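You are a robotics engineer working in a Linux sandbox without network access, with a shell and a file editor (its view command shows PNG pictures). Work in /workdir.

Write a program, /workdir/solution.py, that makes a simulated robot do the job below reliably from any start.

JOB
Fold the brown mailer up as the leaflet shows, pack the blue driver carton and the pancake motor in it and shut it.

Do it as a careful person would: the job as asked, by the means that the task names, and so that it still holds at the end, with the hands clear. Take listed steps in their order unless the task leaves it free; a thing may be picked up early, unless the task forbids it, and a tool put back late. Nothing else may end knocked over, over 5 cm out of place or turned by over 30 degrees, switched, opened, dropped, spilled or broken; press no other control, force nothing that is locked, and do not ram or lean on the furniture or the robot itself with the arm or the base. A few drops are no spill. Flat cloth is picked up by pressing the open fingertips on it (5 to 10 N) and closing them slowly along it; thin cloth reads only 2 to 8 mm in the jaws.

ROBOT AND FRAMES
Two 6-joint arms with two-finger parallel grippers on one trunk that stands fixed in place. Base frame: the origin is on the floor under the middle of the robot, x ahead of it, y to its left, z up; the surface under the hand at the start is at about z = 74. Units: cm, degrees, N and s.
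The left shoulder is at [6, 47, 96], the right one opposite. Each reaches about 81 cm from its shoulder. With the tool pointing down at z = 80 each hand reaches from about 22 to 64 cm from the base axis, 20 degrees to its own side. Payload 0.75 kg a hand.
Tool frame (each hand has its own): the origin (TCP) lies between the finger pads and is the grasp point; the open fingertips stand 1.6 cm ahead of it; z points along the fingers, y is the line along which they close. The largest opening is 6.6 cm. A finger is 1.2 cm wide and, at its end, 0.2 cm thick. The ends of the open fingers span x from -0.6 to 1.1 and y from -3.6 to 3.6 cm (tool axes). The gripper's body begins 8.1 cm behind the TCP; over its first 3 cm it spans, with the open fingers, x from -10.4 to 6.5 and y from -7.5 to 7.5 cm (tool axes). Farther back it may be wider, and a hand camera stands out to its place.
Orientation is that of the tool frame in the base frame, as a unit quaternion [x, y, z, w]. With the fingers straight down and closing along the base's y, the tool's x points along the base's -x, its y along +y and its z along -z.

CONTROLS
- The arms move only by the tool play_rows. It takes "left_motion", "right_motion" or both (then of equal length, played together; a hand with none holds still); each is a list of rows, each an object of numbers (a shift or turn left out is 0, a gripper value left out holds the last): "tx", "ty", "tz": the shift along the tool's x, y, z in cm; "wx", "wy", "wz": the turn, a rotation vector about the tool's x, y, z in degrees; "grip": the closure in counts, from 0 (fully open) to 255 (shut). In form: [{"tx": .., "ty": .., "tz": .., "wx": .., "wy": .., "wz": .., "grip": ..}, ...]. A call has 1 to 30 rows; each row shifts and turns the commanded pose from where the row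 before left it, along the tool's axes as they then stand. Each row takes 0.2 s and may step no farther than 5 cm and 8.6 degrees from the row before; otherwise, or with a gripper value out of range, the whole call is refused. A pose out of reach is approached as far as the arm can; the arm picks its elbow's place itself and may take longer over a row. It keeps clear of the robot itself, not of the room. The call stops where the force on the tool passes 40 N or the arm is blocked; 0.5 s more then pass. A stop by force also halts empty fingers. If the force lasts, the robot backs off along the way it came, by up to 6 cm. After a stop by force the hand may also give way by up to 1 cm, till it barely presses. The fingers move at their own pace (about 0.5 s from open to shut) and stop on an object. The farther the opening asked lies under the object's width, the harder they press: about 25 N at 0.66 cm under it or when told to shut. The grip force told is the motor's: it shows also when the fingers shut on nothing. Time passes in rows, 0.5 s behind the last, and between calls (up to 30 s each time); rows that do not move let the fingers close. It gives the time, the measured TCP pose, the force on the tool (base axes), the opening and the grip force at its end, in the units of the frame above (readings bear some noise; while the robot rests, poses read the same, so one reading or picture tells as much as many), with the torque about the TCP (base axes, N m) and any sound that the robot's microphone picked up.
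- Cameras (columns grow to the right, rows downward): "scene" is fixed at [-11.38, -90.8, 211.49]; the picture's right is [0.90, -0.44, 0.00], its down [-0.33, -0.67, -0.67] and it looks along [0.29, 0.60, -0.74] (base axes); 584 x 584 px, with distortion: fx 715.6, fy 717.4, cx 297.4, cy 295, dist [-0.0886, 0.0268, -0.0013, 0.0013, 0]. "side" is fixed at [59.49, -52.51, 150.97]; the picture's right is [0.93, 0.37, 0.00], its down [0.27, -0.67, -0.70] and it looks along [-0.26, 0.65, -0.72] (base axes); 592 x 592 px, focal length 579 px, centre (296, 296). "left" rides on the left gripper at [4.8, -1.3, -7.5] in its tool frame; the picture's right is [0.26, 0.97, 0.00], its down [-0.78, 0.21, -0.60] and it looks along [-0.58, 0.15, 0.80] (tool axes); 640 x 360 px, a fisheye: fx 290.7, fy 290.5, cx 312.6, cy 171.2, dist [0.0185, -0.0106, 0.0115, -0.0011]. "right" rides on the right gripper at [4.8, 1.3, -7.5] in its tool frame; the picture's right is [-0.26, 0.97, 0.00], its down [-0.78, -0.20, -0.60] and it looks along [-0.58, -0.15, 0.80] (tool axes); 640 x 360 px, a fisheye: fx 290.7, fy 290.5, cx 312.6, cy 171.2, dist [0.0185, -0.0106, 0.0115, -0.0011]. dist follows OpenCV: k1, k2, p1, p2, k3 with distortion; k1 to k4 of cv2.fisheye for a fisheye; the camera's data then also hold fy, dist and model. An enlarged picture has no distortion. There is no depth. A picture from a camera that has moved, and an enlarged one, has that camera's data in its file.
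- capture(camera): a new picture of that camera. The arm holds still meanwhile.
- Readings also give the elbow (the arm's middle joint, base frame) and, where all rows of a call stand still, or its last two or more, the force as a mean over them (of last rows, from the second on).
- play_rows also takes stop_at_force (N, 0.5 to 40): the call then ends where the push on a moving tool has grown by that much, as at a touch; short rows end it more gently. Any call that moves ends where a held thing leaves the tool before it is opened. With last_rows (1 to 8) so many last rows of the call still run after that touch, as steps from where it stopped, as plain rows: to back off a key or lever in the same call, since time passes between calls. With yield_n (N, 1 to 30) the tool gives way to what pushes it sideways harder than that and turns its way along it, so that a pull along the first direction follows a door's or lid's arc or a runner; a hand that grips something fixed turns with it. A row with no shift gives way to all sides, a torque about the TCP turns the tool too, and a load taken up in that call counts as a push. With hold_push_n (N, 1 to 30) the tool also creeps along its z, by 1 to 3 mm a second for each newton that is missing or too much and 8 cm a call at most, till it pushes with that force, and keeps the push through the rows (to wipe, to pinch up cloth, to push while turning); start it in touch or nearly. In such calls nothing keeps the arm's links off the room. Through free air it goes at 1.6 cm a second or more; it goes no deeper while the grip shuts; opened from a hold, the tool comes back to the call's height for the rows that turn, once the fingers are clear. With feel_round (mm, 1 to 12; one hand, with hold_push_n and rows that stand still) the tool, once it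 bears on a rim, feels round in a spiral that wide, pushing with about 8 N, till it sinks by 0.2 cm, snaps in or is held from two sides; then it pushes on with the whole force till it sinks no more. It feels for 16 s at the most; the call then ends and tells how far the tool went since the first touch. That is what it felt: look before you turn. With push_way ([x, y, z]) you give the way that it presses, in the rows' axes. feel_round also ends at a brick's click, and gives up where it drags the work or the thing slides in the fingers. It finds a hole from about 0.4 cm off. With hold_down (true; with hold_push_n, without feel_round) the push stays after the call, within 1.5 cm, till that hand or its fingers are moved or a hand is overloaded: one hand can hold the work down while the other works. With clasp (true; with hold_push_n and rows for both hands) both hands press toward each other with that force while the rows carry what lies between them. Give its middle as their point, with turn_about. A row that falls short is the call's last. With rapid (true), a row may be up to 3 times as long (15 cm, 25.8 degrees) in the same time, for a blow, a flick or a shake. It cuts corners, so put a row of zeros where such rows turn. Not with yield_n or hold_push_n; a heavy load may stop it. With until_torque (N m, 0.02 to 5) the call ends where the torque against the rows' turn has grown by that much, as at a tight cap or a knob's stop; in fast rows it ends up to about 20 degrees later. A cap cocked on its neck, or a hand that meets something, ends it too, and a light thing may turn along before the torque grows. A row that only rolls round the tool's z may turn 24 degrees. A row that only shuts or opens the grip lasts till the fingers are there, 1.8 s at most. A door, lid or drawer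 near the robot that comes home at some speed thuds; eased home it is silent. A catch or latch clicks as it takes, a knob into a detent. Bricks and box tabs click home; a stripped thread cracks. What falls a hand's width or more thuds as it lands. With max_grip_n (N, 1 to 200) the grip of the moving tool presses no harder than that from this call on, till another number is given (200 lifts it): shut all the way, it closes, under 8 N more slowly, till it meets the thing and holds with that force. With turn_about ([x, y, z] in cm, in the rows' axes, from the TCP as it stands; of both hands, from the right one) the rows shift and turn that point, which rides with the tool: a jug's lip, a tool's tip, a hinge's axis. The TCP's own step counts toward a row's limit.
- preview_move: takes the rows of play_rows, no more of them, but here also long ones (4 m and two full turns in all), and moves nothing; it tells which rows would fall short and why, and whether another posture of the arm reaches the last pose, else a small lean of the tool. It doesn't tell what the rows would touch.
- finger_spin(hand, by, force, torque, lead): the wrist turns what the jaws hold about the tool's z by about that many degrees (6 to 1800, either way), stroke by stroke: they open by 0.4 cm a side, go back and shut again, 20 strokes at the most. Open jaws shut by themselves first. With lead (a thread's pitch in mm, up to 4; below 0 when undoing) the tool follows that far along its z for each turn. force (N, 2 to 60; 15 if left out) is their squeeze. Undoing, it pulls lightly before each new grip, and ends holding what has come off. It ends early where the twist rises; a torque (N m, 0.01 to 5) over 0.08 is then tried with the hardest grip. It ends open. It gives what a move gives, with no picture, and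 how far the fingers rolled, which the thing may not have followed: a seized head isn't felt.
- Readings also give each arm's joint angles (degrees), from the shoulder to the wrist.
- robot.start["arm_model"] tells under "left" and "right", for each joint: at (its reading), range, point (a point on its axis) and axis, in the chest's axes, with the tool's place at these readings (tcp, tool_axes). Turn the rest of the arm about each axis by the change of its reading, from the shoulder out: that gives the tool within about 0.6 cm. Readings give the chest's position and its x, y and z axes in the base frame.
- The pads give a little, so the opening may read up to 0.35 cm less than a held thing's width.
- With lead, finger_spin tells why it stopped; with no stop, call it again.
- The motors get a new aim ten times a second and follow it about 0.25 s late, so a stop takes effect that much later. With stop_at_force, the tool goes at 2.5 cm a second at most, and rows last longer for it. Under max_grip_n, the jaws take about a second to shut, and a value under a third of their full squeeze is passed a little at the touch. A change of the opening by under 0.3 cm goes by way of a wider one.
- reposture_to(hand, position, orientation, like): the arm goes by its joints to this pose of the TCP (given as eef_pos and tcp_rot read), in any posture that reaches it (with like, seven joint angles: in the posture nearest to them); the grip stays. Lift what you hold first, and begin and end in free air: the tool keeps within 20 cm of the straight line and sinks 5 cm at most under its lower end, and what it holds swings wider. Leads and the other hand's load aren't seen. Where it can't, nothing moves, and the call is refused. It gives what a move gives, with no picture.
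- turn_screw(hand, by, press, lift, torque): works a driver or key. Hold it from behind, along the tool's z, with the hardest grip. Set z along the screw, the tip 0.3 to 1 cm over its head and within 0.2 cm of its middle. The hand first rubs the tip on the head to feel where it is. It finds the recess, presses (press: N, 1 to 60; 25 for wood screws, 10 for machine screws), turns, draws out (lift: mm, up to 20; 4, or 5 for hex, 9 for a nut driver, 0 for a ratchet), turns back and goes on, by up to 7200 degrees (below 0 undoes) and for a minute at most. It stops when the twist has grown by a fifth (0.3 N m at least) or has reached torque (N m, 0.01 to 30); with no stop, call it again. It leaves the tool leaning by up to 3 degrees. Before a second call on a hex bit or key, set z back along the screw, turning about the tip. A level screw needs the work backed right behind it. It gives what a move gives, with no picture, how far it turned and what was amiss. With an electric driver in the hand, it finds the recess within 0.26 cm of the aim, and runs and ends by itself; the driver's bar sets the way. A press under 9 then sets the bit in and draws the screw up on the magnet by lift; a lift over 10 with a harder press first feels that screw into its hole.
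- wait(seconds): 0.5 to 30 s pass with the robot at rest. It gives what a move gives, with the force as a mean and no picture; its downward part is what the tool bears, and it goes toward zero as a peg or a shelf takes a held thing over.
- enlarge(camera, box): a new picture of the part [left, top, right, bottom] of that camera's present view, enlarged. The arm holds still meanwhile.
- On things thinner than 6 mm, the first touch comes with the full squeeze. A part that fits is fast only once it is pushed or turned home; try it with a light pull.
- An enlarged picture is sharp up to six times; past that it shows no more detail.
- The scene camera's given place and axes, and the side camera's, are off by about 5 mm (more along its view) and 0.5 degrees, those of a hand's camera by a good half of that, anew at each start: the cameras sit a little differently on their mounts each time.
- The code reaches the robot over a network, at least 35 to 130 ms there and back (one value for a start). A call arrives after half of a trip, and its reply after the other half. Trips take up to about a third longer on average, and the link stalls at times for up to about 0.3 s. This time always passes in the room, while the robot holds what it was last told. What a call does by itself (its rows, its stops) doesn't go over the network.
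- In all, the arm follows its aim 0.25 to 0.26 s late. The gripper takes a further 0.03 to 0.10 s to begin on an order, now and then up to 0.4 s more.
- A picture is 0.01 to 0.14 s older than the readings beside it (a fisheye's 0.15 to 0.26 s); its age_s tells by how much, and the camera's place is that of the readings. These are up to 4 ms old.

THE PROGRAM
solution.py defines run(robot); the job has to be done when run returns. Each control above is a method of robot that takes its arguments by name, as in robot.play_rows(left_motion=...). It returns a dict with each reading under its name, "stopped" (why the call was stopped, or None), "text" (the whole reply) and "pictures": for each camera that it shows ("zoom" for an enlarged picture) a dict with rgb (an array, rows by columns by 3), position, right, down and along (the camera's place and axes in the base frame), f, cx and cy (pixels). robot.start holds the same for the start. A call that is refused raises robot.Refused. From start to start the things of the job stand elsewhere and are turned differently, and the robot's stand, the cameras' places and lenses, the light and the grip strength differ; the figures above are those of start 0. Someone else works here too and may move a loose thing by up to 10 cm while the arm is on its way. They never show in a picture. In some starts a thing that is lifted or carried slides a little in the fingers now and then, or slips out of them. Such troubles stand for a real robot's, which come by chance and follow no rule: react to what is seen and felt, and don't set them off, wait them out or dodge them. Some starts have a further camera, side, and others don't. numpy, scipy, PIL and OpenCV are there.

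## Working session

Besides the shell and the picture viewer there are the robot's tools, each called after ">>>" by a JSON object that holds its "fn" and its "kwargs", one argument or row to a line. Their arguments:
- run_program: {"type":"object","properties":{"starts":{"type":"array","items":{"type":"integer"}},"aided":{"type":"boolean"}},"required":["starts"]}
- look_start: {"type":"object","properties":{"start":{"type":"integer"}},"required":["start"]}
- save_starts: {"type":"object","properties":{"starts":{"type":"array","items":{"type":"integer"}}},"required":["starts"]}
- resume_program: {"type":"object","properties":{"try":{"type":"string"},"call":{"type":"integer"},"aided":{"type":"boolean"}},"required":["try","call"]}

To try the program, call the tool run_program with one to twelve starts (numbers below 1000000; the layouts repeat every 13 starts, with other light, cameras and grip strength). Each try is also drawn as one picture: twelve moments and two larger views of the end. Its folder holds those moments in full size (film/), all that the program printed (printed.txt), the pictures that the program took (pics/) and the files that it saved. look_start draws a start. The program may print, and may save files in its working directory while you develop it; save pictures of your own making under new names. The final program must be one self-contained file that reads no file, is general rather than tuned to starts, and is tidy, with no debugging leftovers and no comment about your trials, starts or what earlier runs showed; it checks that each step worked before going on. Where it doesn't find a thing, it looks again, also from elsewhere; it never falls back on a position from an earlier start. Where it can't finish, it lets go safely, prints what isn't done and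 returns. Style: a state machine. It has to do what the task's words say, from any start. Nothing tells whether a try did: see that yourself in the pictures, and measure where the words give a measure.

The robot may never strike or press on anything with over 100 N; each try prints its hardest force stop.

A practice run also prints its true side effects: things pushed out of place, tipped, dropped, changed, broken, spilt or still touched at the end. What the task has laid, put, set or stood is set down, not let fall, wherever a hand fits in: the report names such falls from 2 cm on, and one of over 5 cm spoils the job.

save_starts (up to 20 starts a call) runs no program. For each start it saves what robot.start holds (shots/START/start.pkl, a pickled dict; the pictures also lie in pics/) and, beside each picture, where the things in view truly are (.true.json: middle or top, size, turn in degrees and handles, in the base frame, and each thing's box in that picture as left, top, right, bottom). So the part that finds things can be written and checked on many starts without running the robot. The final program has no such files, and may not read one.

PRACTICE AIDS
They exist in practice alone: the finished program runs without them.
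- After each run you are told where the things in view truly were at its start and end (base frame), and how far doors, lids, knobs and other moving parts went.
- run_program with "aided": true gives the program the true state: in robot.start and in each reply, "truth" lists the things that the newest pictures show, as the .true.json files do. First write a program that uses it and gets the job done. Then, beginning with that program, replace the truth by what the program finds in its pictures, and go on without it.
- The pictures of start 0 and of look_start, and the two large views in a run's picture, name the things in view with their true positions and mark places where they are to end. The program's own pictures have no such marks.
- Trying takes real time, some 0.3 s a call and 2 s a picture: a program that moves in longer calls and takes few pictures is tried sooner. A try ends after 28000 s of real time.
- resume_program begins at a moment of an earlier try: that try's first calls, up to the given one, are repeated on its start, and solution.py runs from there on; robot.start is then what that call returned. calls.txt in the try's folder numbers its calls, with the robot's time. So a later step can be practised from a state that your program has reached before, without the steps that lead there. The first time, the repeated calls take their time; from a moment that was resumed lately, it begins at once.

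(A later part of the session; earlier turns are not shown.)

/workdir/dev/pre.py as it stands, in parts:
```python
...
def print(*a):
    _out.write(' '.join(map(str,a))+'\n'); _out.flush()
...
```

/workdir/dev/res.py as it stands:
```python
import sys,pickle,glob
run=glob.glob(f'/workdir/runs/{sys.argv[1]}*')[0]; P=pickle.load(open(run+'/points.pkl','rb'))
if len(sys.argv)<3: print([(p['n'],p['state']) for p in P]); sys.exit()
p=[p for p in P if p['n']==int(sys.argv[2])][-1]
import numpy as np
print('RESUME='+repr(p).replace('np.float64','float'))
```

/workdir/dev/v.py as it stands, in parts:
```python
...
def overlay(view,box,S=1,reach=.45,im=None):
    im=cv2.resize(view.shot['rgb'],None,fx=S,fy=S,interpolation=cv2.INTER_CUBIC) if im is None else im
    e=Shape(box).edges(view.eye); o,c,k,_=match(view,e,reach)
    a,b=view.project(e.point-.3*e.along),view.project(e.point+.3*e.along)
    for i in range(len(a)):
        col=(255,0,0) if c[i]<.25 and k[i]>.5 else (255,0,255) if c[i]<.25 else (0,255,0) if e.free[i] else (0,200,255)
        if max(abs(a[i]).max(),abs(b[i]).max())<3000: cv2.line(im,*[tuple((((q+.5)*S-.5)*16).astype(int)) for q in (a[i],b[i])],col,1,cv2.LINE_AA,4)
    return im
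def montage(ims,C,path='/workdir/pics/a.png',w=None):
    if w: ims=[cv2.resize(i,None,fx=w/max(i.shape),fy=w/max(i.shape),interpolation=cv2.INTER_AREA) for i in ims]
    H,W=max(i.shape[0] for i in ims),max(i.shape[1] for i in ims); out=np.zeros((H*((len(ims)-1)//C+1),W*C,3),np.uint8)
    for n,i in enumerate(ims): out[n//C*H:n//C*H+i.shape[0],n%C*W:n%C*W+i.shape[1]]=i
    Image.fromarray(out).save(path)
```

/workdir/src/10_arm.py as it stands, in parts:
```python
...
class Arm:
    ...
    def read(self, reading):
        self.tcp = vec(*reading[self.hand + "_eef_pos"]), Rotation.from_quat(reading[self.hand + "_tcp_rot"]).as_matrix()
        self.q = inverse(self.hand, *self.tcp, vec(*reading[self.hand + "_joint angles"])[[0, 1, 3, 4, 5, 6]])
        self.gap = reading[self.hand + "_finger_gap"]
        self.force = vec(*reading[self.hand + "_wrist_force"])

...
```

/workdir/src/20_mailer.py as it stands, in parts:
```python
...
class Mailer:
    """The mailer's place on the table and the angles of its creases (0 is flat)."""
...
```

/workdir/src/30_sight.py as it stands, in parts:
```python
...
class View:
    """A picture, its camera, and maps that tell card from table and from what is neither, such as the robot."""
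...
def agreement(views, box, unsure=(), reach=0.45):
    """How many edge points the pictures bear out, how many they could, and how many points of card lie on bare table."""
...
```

```bash
cd /workdir && cat dev/pre.py dev/geo.py; ls runs | tail -8; for s in 7; do cat runs/092_start$s/out.txt; done; python3 dev/res.py 092_start7
```

```text
import pickle, time, builtins
np.set_printoptions(precision=2,suppress=True,linewidth=220)
_out=open('out.txt','w')
def print(*a):
    _out.write(' '.join(map(str,a))+'\n'); _out.flush()
MOCK=False
"""Dry run of solution.py on an ideal robot: joint limits, singularity, table, stand, hand-to-hand and panel clearance."""
import sys,os,builtins
os.chdir('/tmp')
exec(open('/workdir/solution.py').read())
from scipy.spatial import cKDTree
def boxpts(x,y,z,st=.7):
    g=[np.linspace(a,b,max(2,int(abs(b-a)/st)+1)) for a,b in (x,y,z)]; P=np.stack(np.meshgrid(*g),-1).reshape(-1,3)
    k=np.zeros(len(P),bool)
    for i,(a,b) in enumerate((x,y,z)): k|=(P[:,i]==a)|(P[:,i]==b)
    return P[k]
def finger(gap,sg):
    P=[]
    for z in np.linspace(1.6,-7.2,19):
        x0=np.interp(-z,[-1.6,5.3,6,7.2],[-.12,-2.9,-2.1,-2.1]);x1=np.interp(-z,[-1.6,4.7,6,7.2],[.9,2.9,2.1,2.1])
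        y0=np.interp(-z,[-1.6,6,7.2],[0,.7,.7]);y1=np.interp(-z,[-1.6,3.5,5.5,7.2],[.15,2.4,2.7,2.7])
        P+=[(x,sg*(gap/2+y),z) for x in np.linspace(x0,x1,5) for y in (y0,y1)]
    return np.array(P)
def parts(h,q,gap):
    p,R,ax,pt=links(h,q); m=-SIGN[h]
    F=np.vstack([finger(gap,1),finger(gap,-1)])
    L=dict(tips=F[F[:,2]>-2.5],fingers=F[F[:,2]<=-2.5],rail=np.vstack([boxpts((-2.1,2.1),(-7.5,7.5),(-10,-7.2)),boxpts((-3.7,3.1),(-4,4),(-10.7,-9.5))]),
      eye=boxpts((2,6.5),(m*1.3-1,m*1.3+1),(-9.4,-7.2)),d405=np.vstack([boxpts((-10.4,-6.3),(-2.6,2.6),(-13.5,-9.2)),boxpts((-6.3,-2),(-1.5,1.5),(-13.4,-11))]),wrist=boxpts((-3,3),(-3,3),(-22,-10.7),1))
    L={k:v@R.T+p for k,v in L.items()}
    d=unit(pt[3]-pt[2]); e=ax[4]; f=np.cross(d,e)
    L['fore']=boxpts((-2.5,2.5),(-3,3),(0,30),1.5)@np.array([f,e,d])+pt[2]
    return L
def panel_dist(P,box):
    out={}
    for n,(R,t) in box.frames().items():
        Q=(P-t)@R; o=PANELS[n].outline; a,b=o,np.roll(o,-1,0); x,y=Q[:,0,None],Q[:,1,None]
        ins=(((a[:,1]>y)!=(b[:,1]>y))&(x<(b[:,0]-a[:,0])*(y-a[:,1])/(b[:,1]-a[:,1]+1e-12)+a[:,0])).sum(1)%2==1
        e=b-a; s=np.clip(((Q[:,None,:2]-a)*e).sum(2)/(e*e).sum(1),0,1); d2=np.linalg.norm(Q[:,None,:2]-a-s[...,None]*e,axis=2).min(1)*~ins
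        out[n]=np.hypot(d2,np.maximum(0,np.abs(Q[:,2])-.15)).min()
    return out

MOCK=True
class G(Job):
    def __init__(s,place=WORK_PLACE,**ang):
        s.box=Mailer(*place,{k.replace('_',' '):v for k,v in ang.items()})
def check(h,w,box,gap=0,skip=(),tips=False,others=None,near=None):
    """clearances of a pose: dict name->margin (>=0 fine)"""
    q=inverse(h,w.p,w.R,near); out={}
    out['reach']=57.5-np.linalg.norm(w.p-20*w.R[:,2]-shoulder(h)); out['q5']=(abs(q[4])-18)/10
    out['lim']=(np.minimum(q-LIMITS[0],LIMITS[1]-q).min()-5)/10
    P=parts(h,q,gap); X=np.vstack([v for k,v in P.items() if k!='tips'])
    out['table']=X[:,2].min()-74.5
    out['stand']=np.maximum(X[:,0]-18.0,X[:,2]-85.5).min()
    X=X[X[:,2]<101]
    for n,d in panel_dist(X,box).items():
        if n not in skip: out[n]=d-.4
    if tips:
        for n,d in panel_dist(P['tips'],box).items():
            if n not in tips and n not in skip: out[n]=min(out[n],d-.2)
    if others is not None: out['hands']=cKDTree(others).query(X)[0].min()-1.5
    return out,q,np.vstack(list(P.values()))
def worst(o,n=3): return ', '.join(f'{k} {v:.1f}' for k,v in sorted(o.items(),key=lambda kv:kv[1])[:n])
import builtins; print=builtins.print
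088_start8
089_start8
090_start8
091_start8
092_start0
092_start4
092_start7
092_start8
--- finding the mailer 1
cal [29.84  9.27 10.43] [0.69 0.84 0.8  0.67 0.58 0.39 1.35 1.21 0.81 0.69 1.14 0.97 0.4  0.37 0.88 0.78] 
 [ 0.4   0.01 -0.3  -1.65  1.37  1.03 -0.23 -0.06 -0.13 -0.26 -0.05 -0.    0.   -0.01  0.03 -0.   -0.11  0.12  0.11  0.32 -0.01] 
 [ 0.75  0.45  0.42 -2.02 -0.33  0.21  0.03  0.22 -0.25 -0.12 -0.01 -0.02 -0.   -0.01 -0.01  0.    0.11  0.04 -0.06 -0.54  0.01]
--- moving the pancake motor aside 1
hover pancake motor [ 35.12 -25.12   0.  ] [ 35.25 -25.31   0.  ]
gap 4.7
gap 4.7
[44 66s 128r] LOOK1 [29.86  9.29 10.42] d[ 0.01  0.01 -0.01] err[ 0.01  0.01 -0.01] fit 572/669/12 
--- placing the blank 1
[48 81s] dragged [-0.31 -0.15  0.  ] [-0.05  0.64  0.  ] | l e=[0.21 0.27 0.08] F=[-2  6  8] | r e=[-0.22  0.6  -0.  ] F=[-10  -8  10]
astray ['right'] [array([ 0.01,  0.33, -0.78])]
[55 91s 176r] LOOK2 [34.82  8.28 23.8 ] d[ 0.02  0.28 -0.2 ] err[-0.03 -0.03 -0.62] fit 613/701/13 
--- creasing the back wall 1
[58 100s] pressed [ 0.11 -0.72  0.45] | r e=[0.01 0.23 0.15] F=[ 2  2 21]
[62 107s] pressed [23.35 10.39 -0.03] | l e=[-0.19  0.11 -0.02] F=[-4  1  8]
[63 112s] at edge [22.64 10.07  0.07] | l e=[-0.09  0.17  0.12] F=[ 8  5 -4]
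[64 114s] started [22.57 10.04  1.94] | l e=[-0.04  0.11  0.  ] F=[15  0 -4]
[65 119s] top | l e=[-0.11  0.09  0.03] F=[11 -1 -2]
[72 129s 238r] LOOK3 [34.91  8.42 23.84] d[0.09 0.14 0.04] err[ 0.06 -0.09 -0.59] fit 519/668/9 B=7 lid=0
--- deepening the back wall's crease 1
[76 144s] pressed [-0.95 -0.16  0.41] | r e=[-0.02  0.16  0.11] F=[-5 -8 23]
[86 164s 286r] LOOK4 [34.93  8.49 23.89] d[0.02 0.07 0.05] err[-0.02 -0.02 -0.54] fit 531/674/13 B=19 lid=0
--- raising the front wall 1
[90 176s] under [-10.61   6.99   0.22] | l e=[-0.05  0.14  0.01] F=[-2  1 14] | r e=[-0.08 -0.01 -0.02] F=[-4 -8  2]
[97 195s] bent [-1.42  6.97  2.13] | l e=[ 0.1  -0.04  0.13] F=[-3  6 22] | r e=[-0.13 -0.06 -0.27] F=[-7 -5 10]
[104 207s 359r] LOOK5 [35.45  8.45 24.37] d[ 0.52 -0.05  0.49] err[-0.2  -0.07 -0.05] fit 530/765/4 F=112(+21) B=1(-14) Lfe=8(+43) Rfe=19(+54)
OVERRIDE [35.65  8.52 24.43] t14 Rfe=-35 Lfe=-35 F=91 B=15
would not fit [232.18 773.16 177.69]
would not fit [232.18 773.16 177.69]
--- raising the back wall 1
[108 222s] pressed [-0.87 -0.19  0.42] | r e=[0.04 0.22 0.12] F=[-2 -2 21]
[115 240s] pressed [ 0.06 15.08  0.32] | r e=[ 0.09 -0.05  0.02] F=[-4 -3 20]
[118 252s] over | l e=[-0.08 -0.02 -0.16] F=[-2  3  3] | r e=[ 0.1  -0.04  0.02] F=[-3 -2 20]
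[123 260s 447r] LOOK6 [35.49  8.59 24.27] d[-0.16  0.07 -0.16] err[ 0.04 -0.03 -0.16] fit 553/646/40 F=90 B=78 lid=6
--- setting the back wall 1
[128 283s] over [1.71 2.23 3.22] | l e=[0.34 0.42 0.42] F=[ 5 -1 10] | r e=[ 0.11 -0.02  0.02] F=[-2 -1 20]
[137 298s 513r] LOOK7 [35.45  8.53 24.38] d[-0.04 -0.06  0.11] err[ 0.   -0.09 -0.05] fit 763/891/9 F=90 B=86 lid=5 Lfe=-34 Lbe=-9 Rfe=-34 Rbe=-9
--- turning the mailer square 1
[142 322s] dragged [-0.17 -0.17  0.  ] [-1.01  1.45  0.  ] | l e=[0.17 0.18 0.05] F=[-6  5  8] | r e=[ 0.94  1.39 -0.01] F=[ 8  6 10]
astray ['right'] [array([-0.27,  0.14, -0.7 ])]
[150 334s 572r] LOOK8 [34.86  1.18  2.22] d[-0.14  1.18  2.22] err[-0.05 -0.03 -0.21] fit 758/863/7 F=90 B=83
--- turning the mailer square 2
[154 347s] dragged [-0.01 -0.11  0.  ] [-0.68  1.05  0.  ] | l e=[0.02 0.11 0.04] F=[-9  8 13] | r e=[ 0.64  1.01 -0.02] F=[5 4 8]
astray ['left', 'right'] [array([ 0.14, -0.09, -0.49]), array([-0.12,  0.35, -0.67])]
[162 358s 613r] LOOK9 [35.12  0.7   0.67] d[0.12 0.7  0.67] err[ 0.01 -0.12 -0.75] fit 777/877/8 F=90 B=83
[166 374s] pressed [-1.08  3.18  0.5 ] | r e=[0.12 0.11 0.19] F=[ 1  0 22]
[171 375s 642r] LOOK10 [35.28  1.03  0.64] d[ 0.16  0.33 -0.03] err[-0.03 -0.09 -0.78] fit 483/536/12 F=90 B=83
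--- folding the left ears 1
astray ['left'] [array([-1.36, -0.14, -0.  ])]
astray ['left'] [array([-0.52, -0.25, -0.04])]
[177 394s] bent | l e=[1.68 0.54 0.26] F=[ 4 -2 -6] | r e=[ 0.7  -0.29  0.22] F=[ 1 -2 20]
astray ['left'] [array([1.23, 0.65, 0.19])]
[183 410s] bent | l e=[0.3  0.01 0.06] F=[-3  3  3] | r e=[ 0.69 -0.28  0.22] F=[ 1 -2 20]
[189 417s 718r] LOOK11 [36.26  0.48 -5.16] d[ 0.99 -0.55 -5.81] err[-0.05 -0.04 -0.59] fit 429/486/27 F=80 B=83 Lfe=71 Lbe=-9
--- folding the left ears 2
[193 434s] bent | l e=[-0.3  -0.07 -0.05] F=[ 4 -2 -5] | r e=[ 0.67 -0.25  0.22] F=[ 1 -2 19]
[198 450s] bent | l e=[0.32 0.02 0.04] F=[-4  4  4] | r e=[ 0.66 -0.25  0.22] F=[ 1 -2 20]
[204 456s 780r] LOOK12 [36.26  0.52 -5.18] d[ 0.    0.04 -0.02] err[-0.05 -0.01 -0.6 ] fit 442/508/19 F=80 B=75 Lfe=92 Lbe=87
[209 475s] pressed [-1.2   3.21  0.46] | l e=[-0.01 -0.08  0.16] F=[-2  2 23]
[214 482s 816r] LOOK13 [36.34  0.41 -5.13] d[ 0.07 -0.11  0.05] err[-0.07 -0.01 -0.55] fit 412/489/13 F=80 B=75
--- folding the right ears 1
astray ['right'] [array([-0.71, -0.05,  0.27])]
astray ['right'] [array([-0.68,  0.21,  0.24])]
[220 502s] bent | l e=[0.55 0.2  0.19] F=[ 1  3 21] | r e=[ 0.63 -0.54 -0.66] F=[-1 -2  4]
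astray ['right'] [array([ 0.43, -0.37, -0.11])]
astray ['right'] [array([ 0.87, -0.94, -0.16])]
astray ['right'] [array([ 0.94, -0.84, -0.13])]
[228 520s] bent | l e=[0.71 0.33 0.17] F=[ 1  4 21] | r e=[-2.58  1.74  0.3 ] F=[-3 -4  4]
astray ['right'] [array([-1.91,  1.74,  0.21])]
[235 528s 889r] LOOK14 [37.55  0.95  1.95] d[1.21 0.54 7.08] err[-0.06 -0.08 -0.47] fit 401/470/15 F=73 B=82 Rfe=72 Rbe=15
--- folding the right ears 2
[239 546s] bent | l e=[0.7  0.3  0.17] F=[ 1  3 21] | r e=[ 0.47 -0.22  0.08] F=[-4 -4  4]
[245 553s 930r] LOOK15 [37.54  0.93  1.99] d[-0.01 -0.02  0.03] err[-0.06 -0.1  -0.44] fit 421/491/11 F=73 B=75 Rfe=72 Rbe=86
--- creasing the right flap 1
[248 564s] pressed [ 0.31 23.93  0.  ] | r e=[-0.09 -0.02 -0.01] F=[-4 -2  8]
[249 568s] at edge [ 0.32 22.81  0.03] | r e=[-0.08  0.19  0.02] F=[ -2 -12   5]
[250 571s] started [ 0.41 22.57  1.83] | r e=[ 0.05 -0.08 -0.14] F=[ -1 -13  -4]
[251 576s] top | r e=[0.04 0.08 0.16] F=[ 1 -6  3]
[257 585s 978r] LOOK16 [37.58  0.97  2.22] d[0.04 0.04 0.24] err[-0.03 -0.06 -0.2 ] fit 413/486/12 Ri=23
--- squaring the front wall for the right one 1
--- squaring the back wall for the right one 1
[272 614s 1038r] LOOK17 [37.55  0.95  2.28] d[-0.02 -0.02  0.05] err[-0.05 -0.08 -0.15] fit 454/521/11 F=92 B=87
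--- rolling the right wall 1
[276 629s] up [37.61  1.03  2.43] t0 Rt=14 Ro=91 Ri=51 Rbe=94 Lfe=91 Rfe=92 F=83 Lbe=87 B=86 | l e=[0.7  0.29 0.17] F=[ 1  2 20] | r e=[ 0.41 -0.23  0.41] F=[ 0 -1 12]
[280 641s] rolled [37.41  0.93  2.43] t0 Rt=60 Ri=120 Ro=90 Rbe=90 Rfe=90 F=84 B=86 lid=5 Lfe=91 Lbe=87 | l e=[ 0.1  -0.13  0.02] F=[-2 10 18] | r e=[-0.15 -0.21 -0.58] F=[ 1 -5  4]
   NOTE 283 heard: click, click
[283 649s] seated | l e=[ 0.08 -0.18  0.01] F=[-1  7 17] | r e=[-0.16 -0.02 -0.3 ] F=[-3 -2 26]
[290 665s 1135r] LOOK18 [37.29  0.88  2.27] d[-0.27 -0.08 -0.  ] err[-0.02 -0.05 -0.15] fit 743/868/0 F=85 B=85 Ro=89 Rt=89 Ri=97(+7)
[294 682s] pressed [-1.23  3.19  0.49] | r e=[-0.04  0.1   0.18] F=[-3 -4 23]
[299 683s 1164r] LOOK19 [37.38  1.05  2.32] d[0.09 0.17 0.05] err[-0.02 -0.08 -0.1 ] fit 421/486/13 F=84 B=86 Ri=97(+7)
--- creasing the left flap 1
[302 693s] pressed [ 0.39 23.99  0.03] | l e=[0.01 0.09 0.04] F=[-1  0 11]
[303 698s] at edge [ 0.32 22.86  0.06] | l e=[-0.07 -0.15  0.02] F=[-7 16  5]
[304 700s] started [ 0.37 22.64  1.84] | l e=[-0.02  0.1  -0.16] F=[-2 13 -5]
[305 706s] top | l e=[0.01 0.   0.18] F=[1 6 0]
[311 714s 1212r] LOOK20 [37.44  1.06  2.3 ] d[ 0.06  0.01 -0.03] err[-0.06 -0.07 -0.13] fit 425/480/12 Li=20 Ri=97(+7)
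--- rolling the left wall 1
[315 728s] up [37.6   1.13  2.43] t0 Lt=15 Lo=91 Li=53 Lbe=95 Ri=90 Rfe=90 Ro=90 Lfe=94 F=84 Rt=89 Rbe=90 | l e=[0.35 0.25 0.3 ] F=[-3  2 13] | r e=[0.1  0.1  0.18] F=[-2 -3 22]
[319 740s] rolled [37.1   1.23  0.43] t0 Lt=60 Li=120 Lo=90 Lbe=90 Lfe=90 F=85 B=85 lid=4 Ri=90 Rfe=90 Ro=90 | l e=[-0.01  0.24 -0.55] F=[0 5 2] | r e=[0.   0.22 0.14] F=[ -3 -10  19]
   NOTE 322 heard: click, click
[322 748s] seated | l e=[-0.11 -0.08 -0.32] F=[-2  0 27] | r e=[-0.01  0.29  0.12] F=[-1 -7 17]
[329 764s 1302r] LOOK21 [36.94  0.84  0.92] d[-0.5  -0.22 -1.38] err[-0.07 -0.09 -0.5 ] fit 722/831/0 F=85 B=84 Lo=89 Lt=93(+3) Li=87(-2) Ri=97(+6)
--- packing the pancake motor 1
hover pancake motor [ 47.06 -34.12   0.  ] [ 47.06 -34.19   0.  ]
gap 4.69
gap 4.69
gap 4.69
[338 790s] down 4.69 | r e=[-0.09  0.06 -0.01] F=[0 1 3]
inspect pancake motor None
inspect pancake motor [37.12 -2.25  0.  ]
--- packing the driver carton 1
hover driver carton [ 46.46  43.3  -20.32] [ 46.65  43.19 -20.56]
gap 4.41
gap 4.41
gap 4.41
[357 829s] down 4.41 | l e=[-0.15  0.06 -0.02] F=[0 0 2]
inspect driver carton [36.56  4.    0.  ]
[368 844s 1380r] LOOK25 [36.93  0.84  0.92] d[-0.01  0.   -0.  ] err[-0.08 -0.09 -0.5 ] fit 707/813/53 B=84 Lt=93(+3) Ri=97(+6)
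--- turning the wings in 1
[373 863s] turned [38.21  1.04  2.43] t0 Lw=101 Rw=98 lid=9 Rt=89 Lt=90 Lbe=90 Rbe=90 Li=89 Ri=91 Lo=90 Ro=90 | l e=[ 0.23  0.44 -0.15] F=[-3  8  0] | r e=[ 0.41 -0.45 -0.06] F=[-3 -7  2]
[379 872s 1412r] LOOK26 [38.06  0.9   1.38] d[1.13 0.05 0.46] err[-0.04 -0.14 -0.05] fit 712/851/57 B=84 lid=6 Lt=93(+3) Lw=56 Ri=97(+6) Rw=54
--- setting the wings 1
[384 894s] pinched [38.41  1.04  1.43] t0 Lw=159 Rw=160 lid=5 Lt=90 Rt=89 Lbe=90 Rbe=90 Li=89 Ri=91 Lo=90 Ro=90 | l e=[ 0.37  0.41 -0.11] F=[-6  5  2] | r e=[ 0.44 -0.46 -0.06] F=[-6 -6  1]
[391 906s 1447r] LOOK27 [38.57  0.93  0.98] d[ 0.51  0.03 -0.4 ] err[-0.03 -0.11 -0.45] fit 704/848/56 B=84 lid=6 Lt=93(+3) Lw=94 Ri=96(+6) Rw=94
--- creasing the tuck 1
[398 931s] turned [38.4   1.24  1.43] t0 tuck=98 Rbe=90 lid=5 Rw=93 B=85 Rt=89 Ri=91 Ro=90 Rfe=90 Lw=93 F=85 Lbe=90 | l e=[0.36 0.21 0.07] F=[-5  5  5] | r e=[0.02 0.06 0.32] F=[ 8  3 -5]
   NOTE 401 right hand out of reach, approached as far as the arm can: row 1 (row 1: joint 2 at its end (1 is at the shoulder); short by 0.7 cm and 1.0 degrees)
astray ['right'] [array([-0.72, 16.48,  0.47])]
astray ['right'] [array([-0.2 ,  6.1 , -1.04])]
[408 943s 1507r] LOOK28 [38.47  1.18  0.92] d[-0.1   0.25 -0.06] err[-0.03 -0.06 -0.51] fit 709/844/46 F=85 B=84 lid=6 tuck=51 Lt=93(+3) Ri=96(+6)
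--- tucking the lid in 1
[413 962s] 40 [38.2   1.14  0.43] t0 tuck=89 B=85 Rbe=90 lid=27 Rw=93 Rt=89 Ri=91 Ro=90 Rfe=90 Lw=93 F=85 Lbe=90 | l e=[ 0.85 -0.02  2.83] F=[-1  1 14] | r e=[-0.16  0.04 -0.17] F=[-9 -6  4]
[415 966s] 70 [39.32 -0.36 -3.57] t0 tuck=62 B=86 F=85 lid=83 Rbe=90 Rw=93 Rfe=90 Rt=88 Ri=91 Ro=90 Lw=93 Lfe=90 | l e=[-1.43 -0.6  -0.19] F=[-8  2  9] | r e=[ 1.03 -0.77  0.22] F=[17  6 -6]
[417 970s] 80 | l e=[-0.16  0.15 -0.41] F=[-3  6  6] | r e=[-0.26  0.13 -0.22] F=[-2 -1  2]
[424 980s 1570r] LOOK29 [39.34 -0.32 -5.45] d[ 0.86 -1.49 -6.37] err[-0.08 -0.06  0.13] fit 507/634/0 F=86 B=91 lid=50 tuck=53 Lt=93(+3) Ri=96(+5)
--- tucking the lid in 2
   NOTE 427 left hand out of reach, approached as far as the arm can: row 7 (row 7: joint 2 at its end (1 is at the shoulder); short by 1.6 cm and 1.0 degrees)
astray ['right', 'left'] [array([-0.19,  0.1 ,  0.91]), array([1.8 , 4.98, 0.19])]
   NOTE 428 left hand out of reach, approached as far as the arm can: row 1 (row 1: joint 2 at its end (1 is at the shoulder); short by 2.5 cm and 0.0 degrees)
astray ['left'] [array([0.89, 2.56, 0.53])]
   NOTE 429 left hand out of reach, approached as far as the arm can: row 1 (row 1: joint 2 at its end (1 is at the shoulder); short by 1.8 cm and 0.0 degrees)
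   NOTE 430 left hand out of reach, approached as far as the arm can: row 1 (row 1: joint 2 at its end (1 is at the shoulder); short by 2.0 cm and 2.0 degrees)
[431 996s] 40 [39.41 -0.25 -5.57] t0 tuck=52 Lbe=90 Lt=90 Li=89 Lw=93 Lo=90 B=91 lid=50 Lfe=90 F=86 Rw=93 Rt=88 | l e=[ 0.29  2.26 -0.1 ] F=[1 0 4] | r e=[-1.75  0.22  4.35] F=[0 1 3]
[433 1000s] 70 [39.41 -0.25 -4.57] t0 tuck=58 Lbe=90 Lt=90 Li=89 lid=60 Lw=93 Lo=90 B=91 F=86 Lfe=90 Rw=93 Rt=88 | l e=[ 0.15  2.3  -0.22] F=[1 1 3] | r e=[-2.2  -0.1   3.83] F=[0 1 4]
   NOTE 434 left hand out of reach, approached as far as the arm can: row 3 (row 3: joint 2 at its end (1 is at the shoulder); short by 0.4 cm and 0.0 degrees)
[435 1003s] 80 | l e=[-1.09  1.56 -0.64] F=[-14   6   3] | r e=[-1.4  -0.2   4.68] F=[-4 -9  0]
astray ['left'] [array([-1.37,  1.73, -0.52])]
astray ['left'] [array([0.25, 0.17, 1.1 ])]
astray ['right'] [array([-1.12,  0.13,  5.74])]
astray ['right'] [array([-0.15,  0.05,  2.23])]
astray ['left', 'right'] [array([ 0.35, -0.29, -1.13]), array([ 0.19,  0.23, -1.57])]
[447 1018s 1631r] LOOK30 [39.22 -0.25 -4.51] d[-0.12  0.07  0.94] err[-0.1  -0.1   0.07] fit 492/613/0 F=86 B=91 lid=50 tuck=56 Lt=94(+4) Ri=96(+5)
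--- tucking the lid in 3
   NOTE 450 left hand out of reach, approached as far as the arm can: row 8 (row 8: joint 2 at its end (1 is at the shoulder); short by 1.6 cm and 1.0 degrees)
astray ['right', 'left'] [array([0.08, 0.08, 0.65]), array([1.62, 3.2 , 0.13])]
   NOTE 452 left hand out of reach, approached as far as the arm can: row 1 (row 1: joint 2 at its end (1 is at the shoulder); short by 1.0 cm and 1.0 degrees)
[453 1033s] 40 [39.11 -0.16 -3.57] t0 tuck=56 Lbe=90 B=91 Lt=90 Li=89 Lw=93 Lo=90 lid=50 Lfe=90 F=86 Rw=93 Rbe=90 | l e=[-0.06  0.97 -0.53] F=[ 3 -1  3] | r e=[-1.52  0.11  4.63] F=[0 0 4]
[455 1037s] 70 [39.01 -0.16 -3.57] t0 tuck=61 Lbe=90 B=91 lid=58 Li=89 Lt=90 Lo=90 Lw=93 F=86 Lfe=90 Rw=93 Rt=88 | l e=[-0.22  1.05 -0.77] F=[ 4 -2  1] | r e=[-2.23 -0.03  4.16] F=[0 2 4]
   NOTE 456 left hand out of reach, approached as far as the arm can: row 4 (row 4: joint 2 at its end (1 is at the shoulder); short by 0.4 cm and 0.0 degrees)
[457 1040s] 80 | l e=[-1.34  0.73 -0.69] F=[-14   7   4] | r e=[-1.42 -0.02  5.22] F=[ -4 -10   1]
astray ['left'] [array([-1.55,  0.71, -0.37])]
astray ['left'] [array([0.26, 0.29, 1.2 ])]
astray ['right'] [array([-1.24,  0.3 ,  6.37])]
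astray ['right'] [array([-0.03, -0.  ,  2.33])]
astray ['left', 'right'] [array([ 0.21, -0.24, -1.14]), array([-0.04,  0.26, -1.69])]
[469 1055s 1687r] LOOK31 [39.   -0.27 -3.57] d[-0.22 -0.02  0.94] err[-0.02 -0.12  0.01] fit 497/618/0 F=86 B=91 lid=50 tuck=56 Lt=94(+4) Ri=96(+5)
--- tucking the lid in 4
   NOTE 472 left hand out of reach, approached as far as the arm can: row 9 (row 9: joint 2 at its end (1 is at the shoulder); short by 1.5 cm and 0.0 degrees)
astray ['left'] [array([1.31, 1.32, 0.07])]
astray ['left'] [array([-0.17,  0.23, -1.44])]
[476 1073s] 40 [39.01 -0.16 -3.57] t0 tuck=89 B=91 Lbe=90 lid=63 Lw=93 Lt=90 F=86 Li=89 Lo=90 Lfe=90 Rw=93 Rt=88 | l e=[0.06 0.03 0.03] F=[-11   6   4] | r e=[-0.75  0.35 -0.23] F=[-7 -7  4]
[478 1077s] 70 [39.41 -0.05 -1.57] t0 tuck=86 lid=77 B=91 Lbe=90 F=91 Lw=93 Lt=90 Lfe=90 Li=90 Lo=90 Rw=93 Rt=88 | l e=[0.25 0.17 0.02] F=[2 0 2] | r e=[-0.96  0.42 -0.32] F=[-4  2  6]
   NOTE 479 left hand out of reach, approached as far as the arm can: row 4 (row 4: joint 2 at its end (1 is at the shoulder); short by 0.4 cm and 0.0 degrees)
[480 1080s] 80 | l e=[-1.22 -0.61  0.37] F=[2 0 2] | r e=[ 0.77 -0.28  0.23] F=[-4 -6  0]
astray ['left'] [array([-1.44, -0.84,  0.15])]
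astray ['left'] [array([0.19, 0.06, 1.26])]
astray ['right'] [array([ 0.78, -0.33,  1.9 ])]
astray ['right'] [array([-0.24,  0.13,  1.81])]
astray ['left', 'right'] [array([ 0.22, -0.19, -0.98]), array([-0.09,  0.32, -1.2 ])]
astray ['right'] [array([ 0.01, -0.21, -0.47])]
[493 1096s 1741r] LOOK32 [40.07  0.15 -2.74] d[1.07 0.42 0.83] err[-0.04 -0.1  -0.16] fit 494/630/0 F=91 B=91 lid=50 tuck=56 Lt=94(+4) Ri=96(+5)
--- tucking the lid in 5
[498 1112s] 40 [40.11  0.15 -2.57] t0 tuck=90 B=91 lid=65 Rbe=90 Rw=93 F=91 Rt=88 Ri=91 Ro=90 Rfe=90 Lw=93 Lt=90 | l e=[-0.78 -0.16 -0.44] F=[-8  9  2] | r e=[ 0.19 -0.04  0.22] F=[-8 -7  4]
[500 1116s] 70 [40.51 -0.05 -3.57] t0 tuck=85 lid=78 B=91 F=91 Rbe=90 Rw=93 Rt=88 Rfe=90 Ri=91 Ro=90 Lw=93 Lt=90 | l e=[-1.06 -0.23 -0.4 ] F=[-4  0  8] | r e=[ 0.31 -0.22  0.2 ] F=[-8 -6  4]
[502 1121s] 80 | l e=[-0.31  0.19 -0.68] F=[-5  8  3] | r e=[-0.02  0.07  0.12] F=[-14  -6   4]
[509 1130s 1804r] LOOK33 [40.65 -0.12 -4.55] d[ 0.58 -0.27 -1.82] err[-0.06 -0.08  0.02] fit 503/624/1 F=86 B=91 lid=53 tuck=55 Lt=94(+4) Li=87(-3) Ri=96(+5)
--- tucking the lid in 6
GAVE UP tucking the lid in 1130.5 1804
[(0, 'calibrate'), (26, 'clear_table'), (36, 'clear_table'), (44, 'place_blank'), (55, 'place_blank'), (55, 'front_wall'), (72, 'front_wall'), (86, 'front_wall'), (104, 'front_wall'), (104, 'back_wall'), (123, 'back_wall'), (137, 'back_wall'), (137, 'square_up'), (150, 'square_up'), (162, 'square_up'), (162, 'ears'), (171, 'ears'), (189, 'ears'), (204, 'ears'), (214, 'ears'), (235, 'ears'), (245, 'ears'), (245, 'side_walls'), (257, 'side_walls'), (272, 'side_walls'), (290, 'side_walls'), (299, 'side_walls'), (311, 'side_walls'), (329, 'side_walls'), (329, 'pack'), (340, 'pack'), (359, 'pack'), (368, 'wings'), (379, 'wings'), (391, 'wings'), (391, 'shut'),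 (408, 'shut'), (424, 'shut'), (447, 'shut'), (469, 'shut'), (493, 'shut'), (509, 'shut')]
```

View /workdir/start0/pics/000_scene.png

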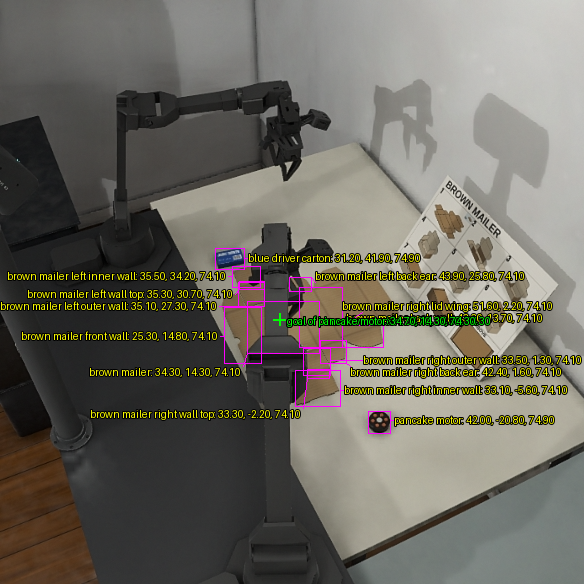

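```bash
cd /workdir && cat > dev/lk.py <<'EOF'
exec(open('/workdir/dev/v.py').read())
def load(f):
    d=pickle.load(open(f if f.startswith('/') else '/workdir/runs/'+f+'.pkl','rb')); vs=[]
    for shot,eye,axes in d['views']:
        v=View({**shot,'rgb':cv2.imdecode(shot['rgb'],1)}); v.eye,v.axes=eye,axes; vs.append(v)
    d['views']=vs; return d
def maps(v): return (np.dstack([v.card,v.table,v.table])*255).astype(np.uint8)
def mk(t): return Mailer(*t[0],t[1])
def truebox(d): return Mailer(*d['true'][0],{**d['est'][1],**d['true'][1]})
EOF
cat > /tmp/a.py <<'EOF'
exec(open('/workdir/dev/lk.py').read())
ims=[]
for f in sys.argv[1:]:
    d=load(f); b=truebox(d); print(f,d['what'],[agreement([v],b) for v in d['views']],[v.white for v in d['views']])
    ims+=[overlay(v,b) for v in d['views']]+[maps(v) for v in d['views']]
montage(ims,3,w=520)
EOF
python3 /tmp/a.py 092_start0/look06 092_start4/look06; grep -n LOOK runs/092_start0/out.txt | head -20; grep -n LOOK runs/092_start4/out.txt | head -30
```

```text
092_start0/look06 raising the back wall [array([239.74, 285.86,  20.13]), array([164.96, 268.32,   6.83]), array([  0.43, 104.61, 401.22])] [np.float32(151.44652), np.float32(179.47491), np.float32(86.95364)]
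092_start4/look06 raising the back wall [array([221.03, 294.4 ,   2.75]), array([178.7 , 265.2 ,   2.98]), array([  0.03, 113.89, 426.2 ])] [np.float32(221.08987), np.float32(178.40633), np.float32(104.93375)]
13:[52 81s 140r] LOOK1 [34.13 14.24 -3.05] d[ 0.    0.01 -0.03] err[ 0.    0.01 -0.03] fit 535/623/20 
17:[64 110s 196r] LOOK2 [35.21  8.57 22.71] d[ 0.41  0.57 -1.29] err[0.08 0.03 0.73] fit 538/626/24 
25:[82 149s 257r] LOOK3 [35.21  8.56 22.68] d[ 0.   -0.01 -0.03] err[0.09 0.03 0.7 ] fit 452/593/26 B=7 lid=-0
28:[96 184s 300r] LOOK4 [35.22  8.58 22.68] d[ 0.01  0.01 -0.  ] err[0.1  0.04 0.7 ] fit 476/620/30 B=19 lid=0
32:[114 227s 368r] LOOK5 [35.74  8.46 23.12] d[ 0.52 -0.11  0.44] err[-0.08  0.03  0.14] fit 433/683/31 F=112(+20) B=-0(-15) Lfe=1(+38) Rfe=-0(+36)
43:[136 284s 458r] LOOK6 [35.71  8.36 23.11] d[-0.12 -0.08  0.13] err[0.18 0.02 0.13] fit 434/660/426 F=91 B=78 lid=5
48:[150 322s 525r] LOOK7 [35.6   8.27 22.95] d[-0.11 -0.09 -0.16] err[ 0.07  0.03 -0.03] fit 404/775/209 F=91 B=67 lid=18(+13) Lfe=-37 Lbe=1(+9) Rfe=-35 Rbe=7(+16)
55:[167 369s 590r] LOOK8 [35.61  8.31 23.26] d[0.09 0.07 0.28] err[ 0.09 -0.03  0.28] fit 415/792/241 F=91 B=68 lid=18(+13) Lfe=-36 Lbe=-5(+7) Rfe=-35 Rbe=5(+17)
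62:[184 416s 667r] LOOK9 [35.61  8.37 23.47] d[0.08 0.03 0.49] err[0.08 0.03 0.49] fit 418/819/254 F=91 B=67 lid=19(+15) Lfe=-36 Lbe=-8(+5) Rfe=-35 Rbe=-17(-3)
69:[201 464s 737r] LOOK10 [35.58  8.32 23.53] d[ 0.06 -0.02  0.55] err[ 0.16 -0.02  0.55] fit 423/822/246 F=91 B=66 lid=19(+15) Lfe=-36 Lbe=-7(+7) Rfe=-35 Rbe=-16(-3)
9:[42 63s 125r] LOOK1 [ 34.26  13.79 -24.74] d[-0.01  0.05  0.04] err[-0.01  0.05  0.04] fit 445/569/62 
13:[54 96s 185r] LOOK2 [35.05  8.25 22.29] d[ 0.25  0.25 -1.71] err[0.06 0.01 0.08] fit 499/639/26 
20:[71 134s 244r] LOOK3 [35.02  8.19 22.35] d[-0.03 -0.06  0.06] err[0.03 0.05 0.14] fit 420/617/25 B=7 lid=0
23:[85 169s 290r] LOOK4 [35.05  8.27 22.35] d[ 0.04  0.08 -0.01] err[-0.04  0.03  0.13] fit 408/611/26 B=19 lid=1
27:[103 211s 361r] LOOK5 [35.53  8.07 22.71] d[ 0.47 -0.2   0.36] err[-0.07  0.03 -0.5 ] fit 472/744/10 F=110(+19) B=-1(-15) Lfe=0(+35) Rfe=-0(+35)
35:[122 265s 447r] LOOK6 [35.46  8.07 22.71] d[-0.13  0.03 -0.51] err[-0.03  0.13 -0.51] fit 426/676/433 F=90 B=77 lid=6
40:[136 303s 522r] LOOK7 [35.46  8.04 22.77] d[-0.01 -0.03  0.07] err[-0.04  0.1  -0.44] fit 676/877/11 F=90 B=86 lid=5 Lfe=-34 Lbe=-9 Rfe=-34 Rbe=-10
44:[149 337s 589r] LOOK8 [34.9   1.33  1.92] d[-0.1   1.33  1.92] err[-0.01  0.09 -0.29] fit 618/797/74 F=90 B=83
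48:[161 361s 631r] LOOK9 [35.09  0.82  0.64] d[0.09 0.82 0.64] err[-0.03  0.08  0.43] fit 621/806/75 F=89 B=83
50:[170 378s 659r] LOOK10 [35.19  0.98  0.69] d[0.1  0.16 0.05] err[0.07 0.04 0.47] fit 372/494/89 F=90 B=83
58:[187 419s 730r] LOOK11 [36.1   0.47 -4.97] d[ 0.91 -0.5  -5.65] err[-0.02  0.03 -0.18] fit 342/452/100 F=81 B=82 Lfe=81 Lbe=-9
63:[197 444s 773r] LOOK12 [36.11  0.49 -4.95] d[0.01 0.01 0.02] err[-0.01  0.04 -0.16] fit 357/470/100 F=80 B=77 Lfe=81 Lbe=84(-2)
67:[208 471s 808r] LOOK13 [36.3   0.14 -4.88] d[ 0.19 -0.34  0.06] err[-0.02  0.   -0.1 ] fit 393/470/50 F=80 B=77
74:[226 514s 874r] LOOK14 [37.38  0.58  1.1 ] d[1.08 0.43 5.98] err[ 0.06  0.03 -0.12] fit 377/462/80 F=76 B=77 Rfe=88 Rbe=-9
79:[236 539s 914r] LOOK15 [37.38  0.54  1.11] d[ 0.   -0.03  0.02] err[ 0.07 -0.   -0.1 ] fit 391/470/76 F=76 B=73 Rfe=88 Rbe=86(-2)
87:[248 572s 966r] LOOK16 [37.38  0.58  1.17] d[-0.    0.04  0.06] err[-0.03  0.03 -0.04] fit 397/478/77 Ri=22
92:[263 601s 1021r] LOOK17 [37.4   0.56  1.2 ] d[ 0.02 -0.02  0.02] err[-0.02  0.01 -0.02] fit 405/484/48 F=90(-2) B=87
97:[281 652s 1115r] LOOK18 [37.4  -0.35  2.1 ] d[-0.   -0.91  0.91] err[-0.02  0.   -0.11] fit 635/856/50 F=90 B=86 Lfe=79(+6) Ro=58(+6) Rt=24(-14) Ri=105(+33)
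100:[290 670s 1142r] LOOK19 [37.55 -0.64  2.11] d[ 0.13 -0.29 -0.11] err[ 0.03  0.01 -0.11] fit 422/491/41 F=92 B=85
```

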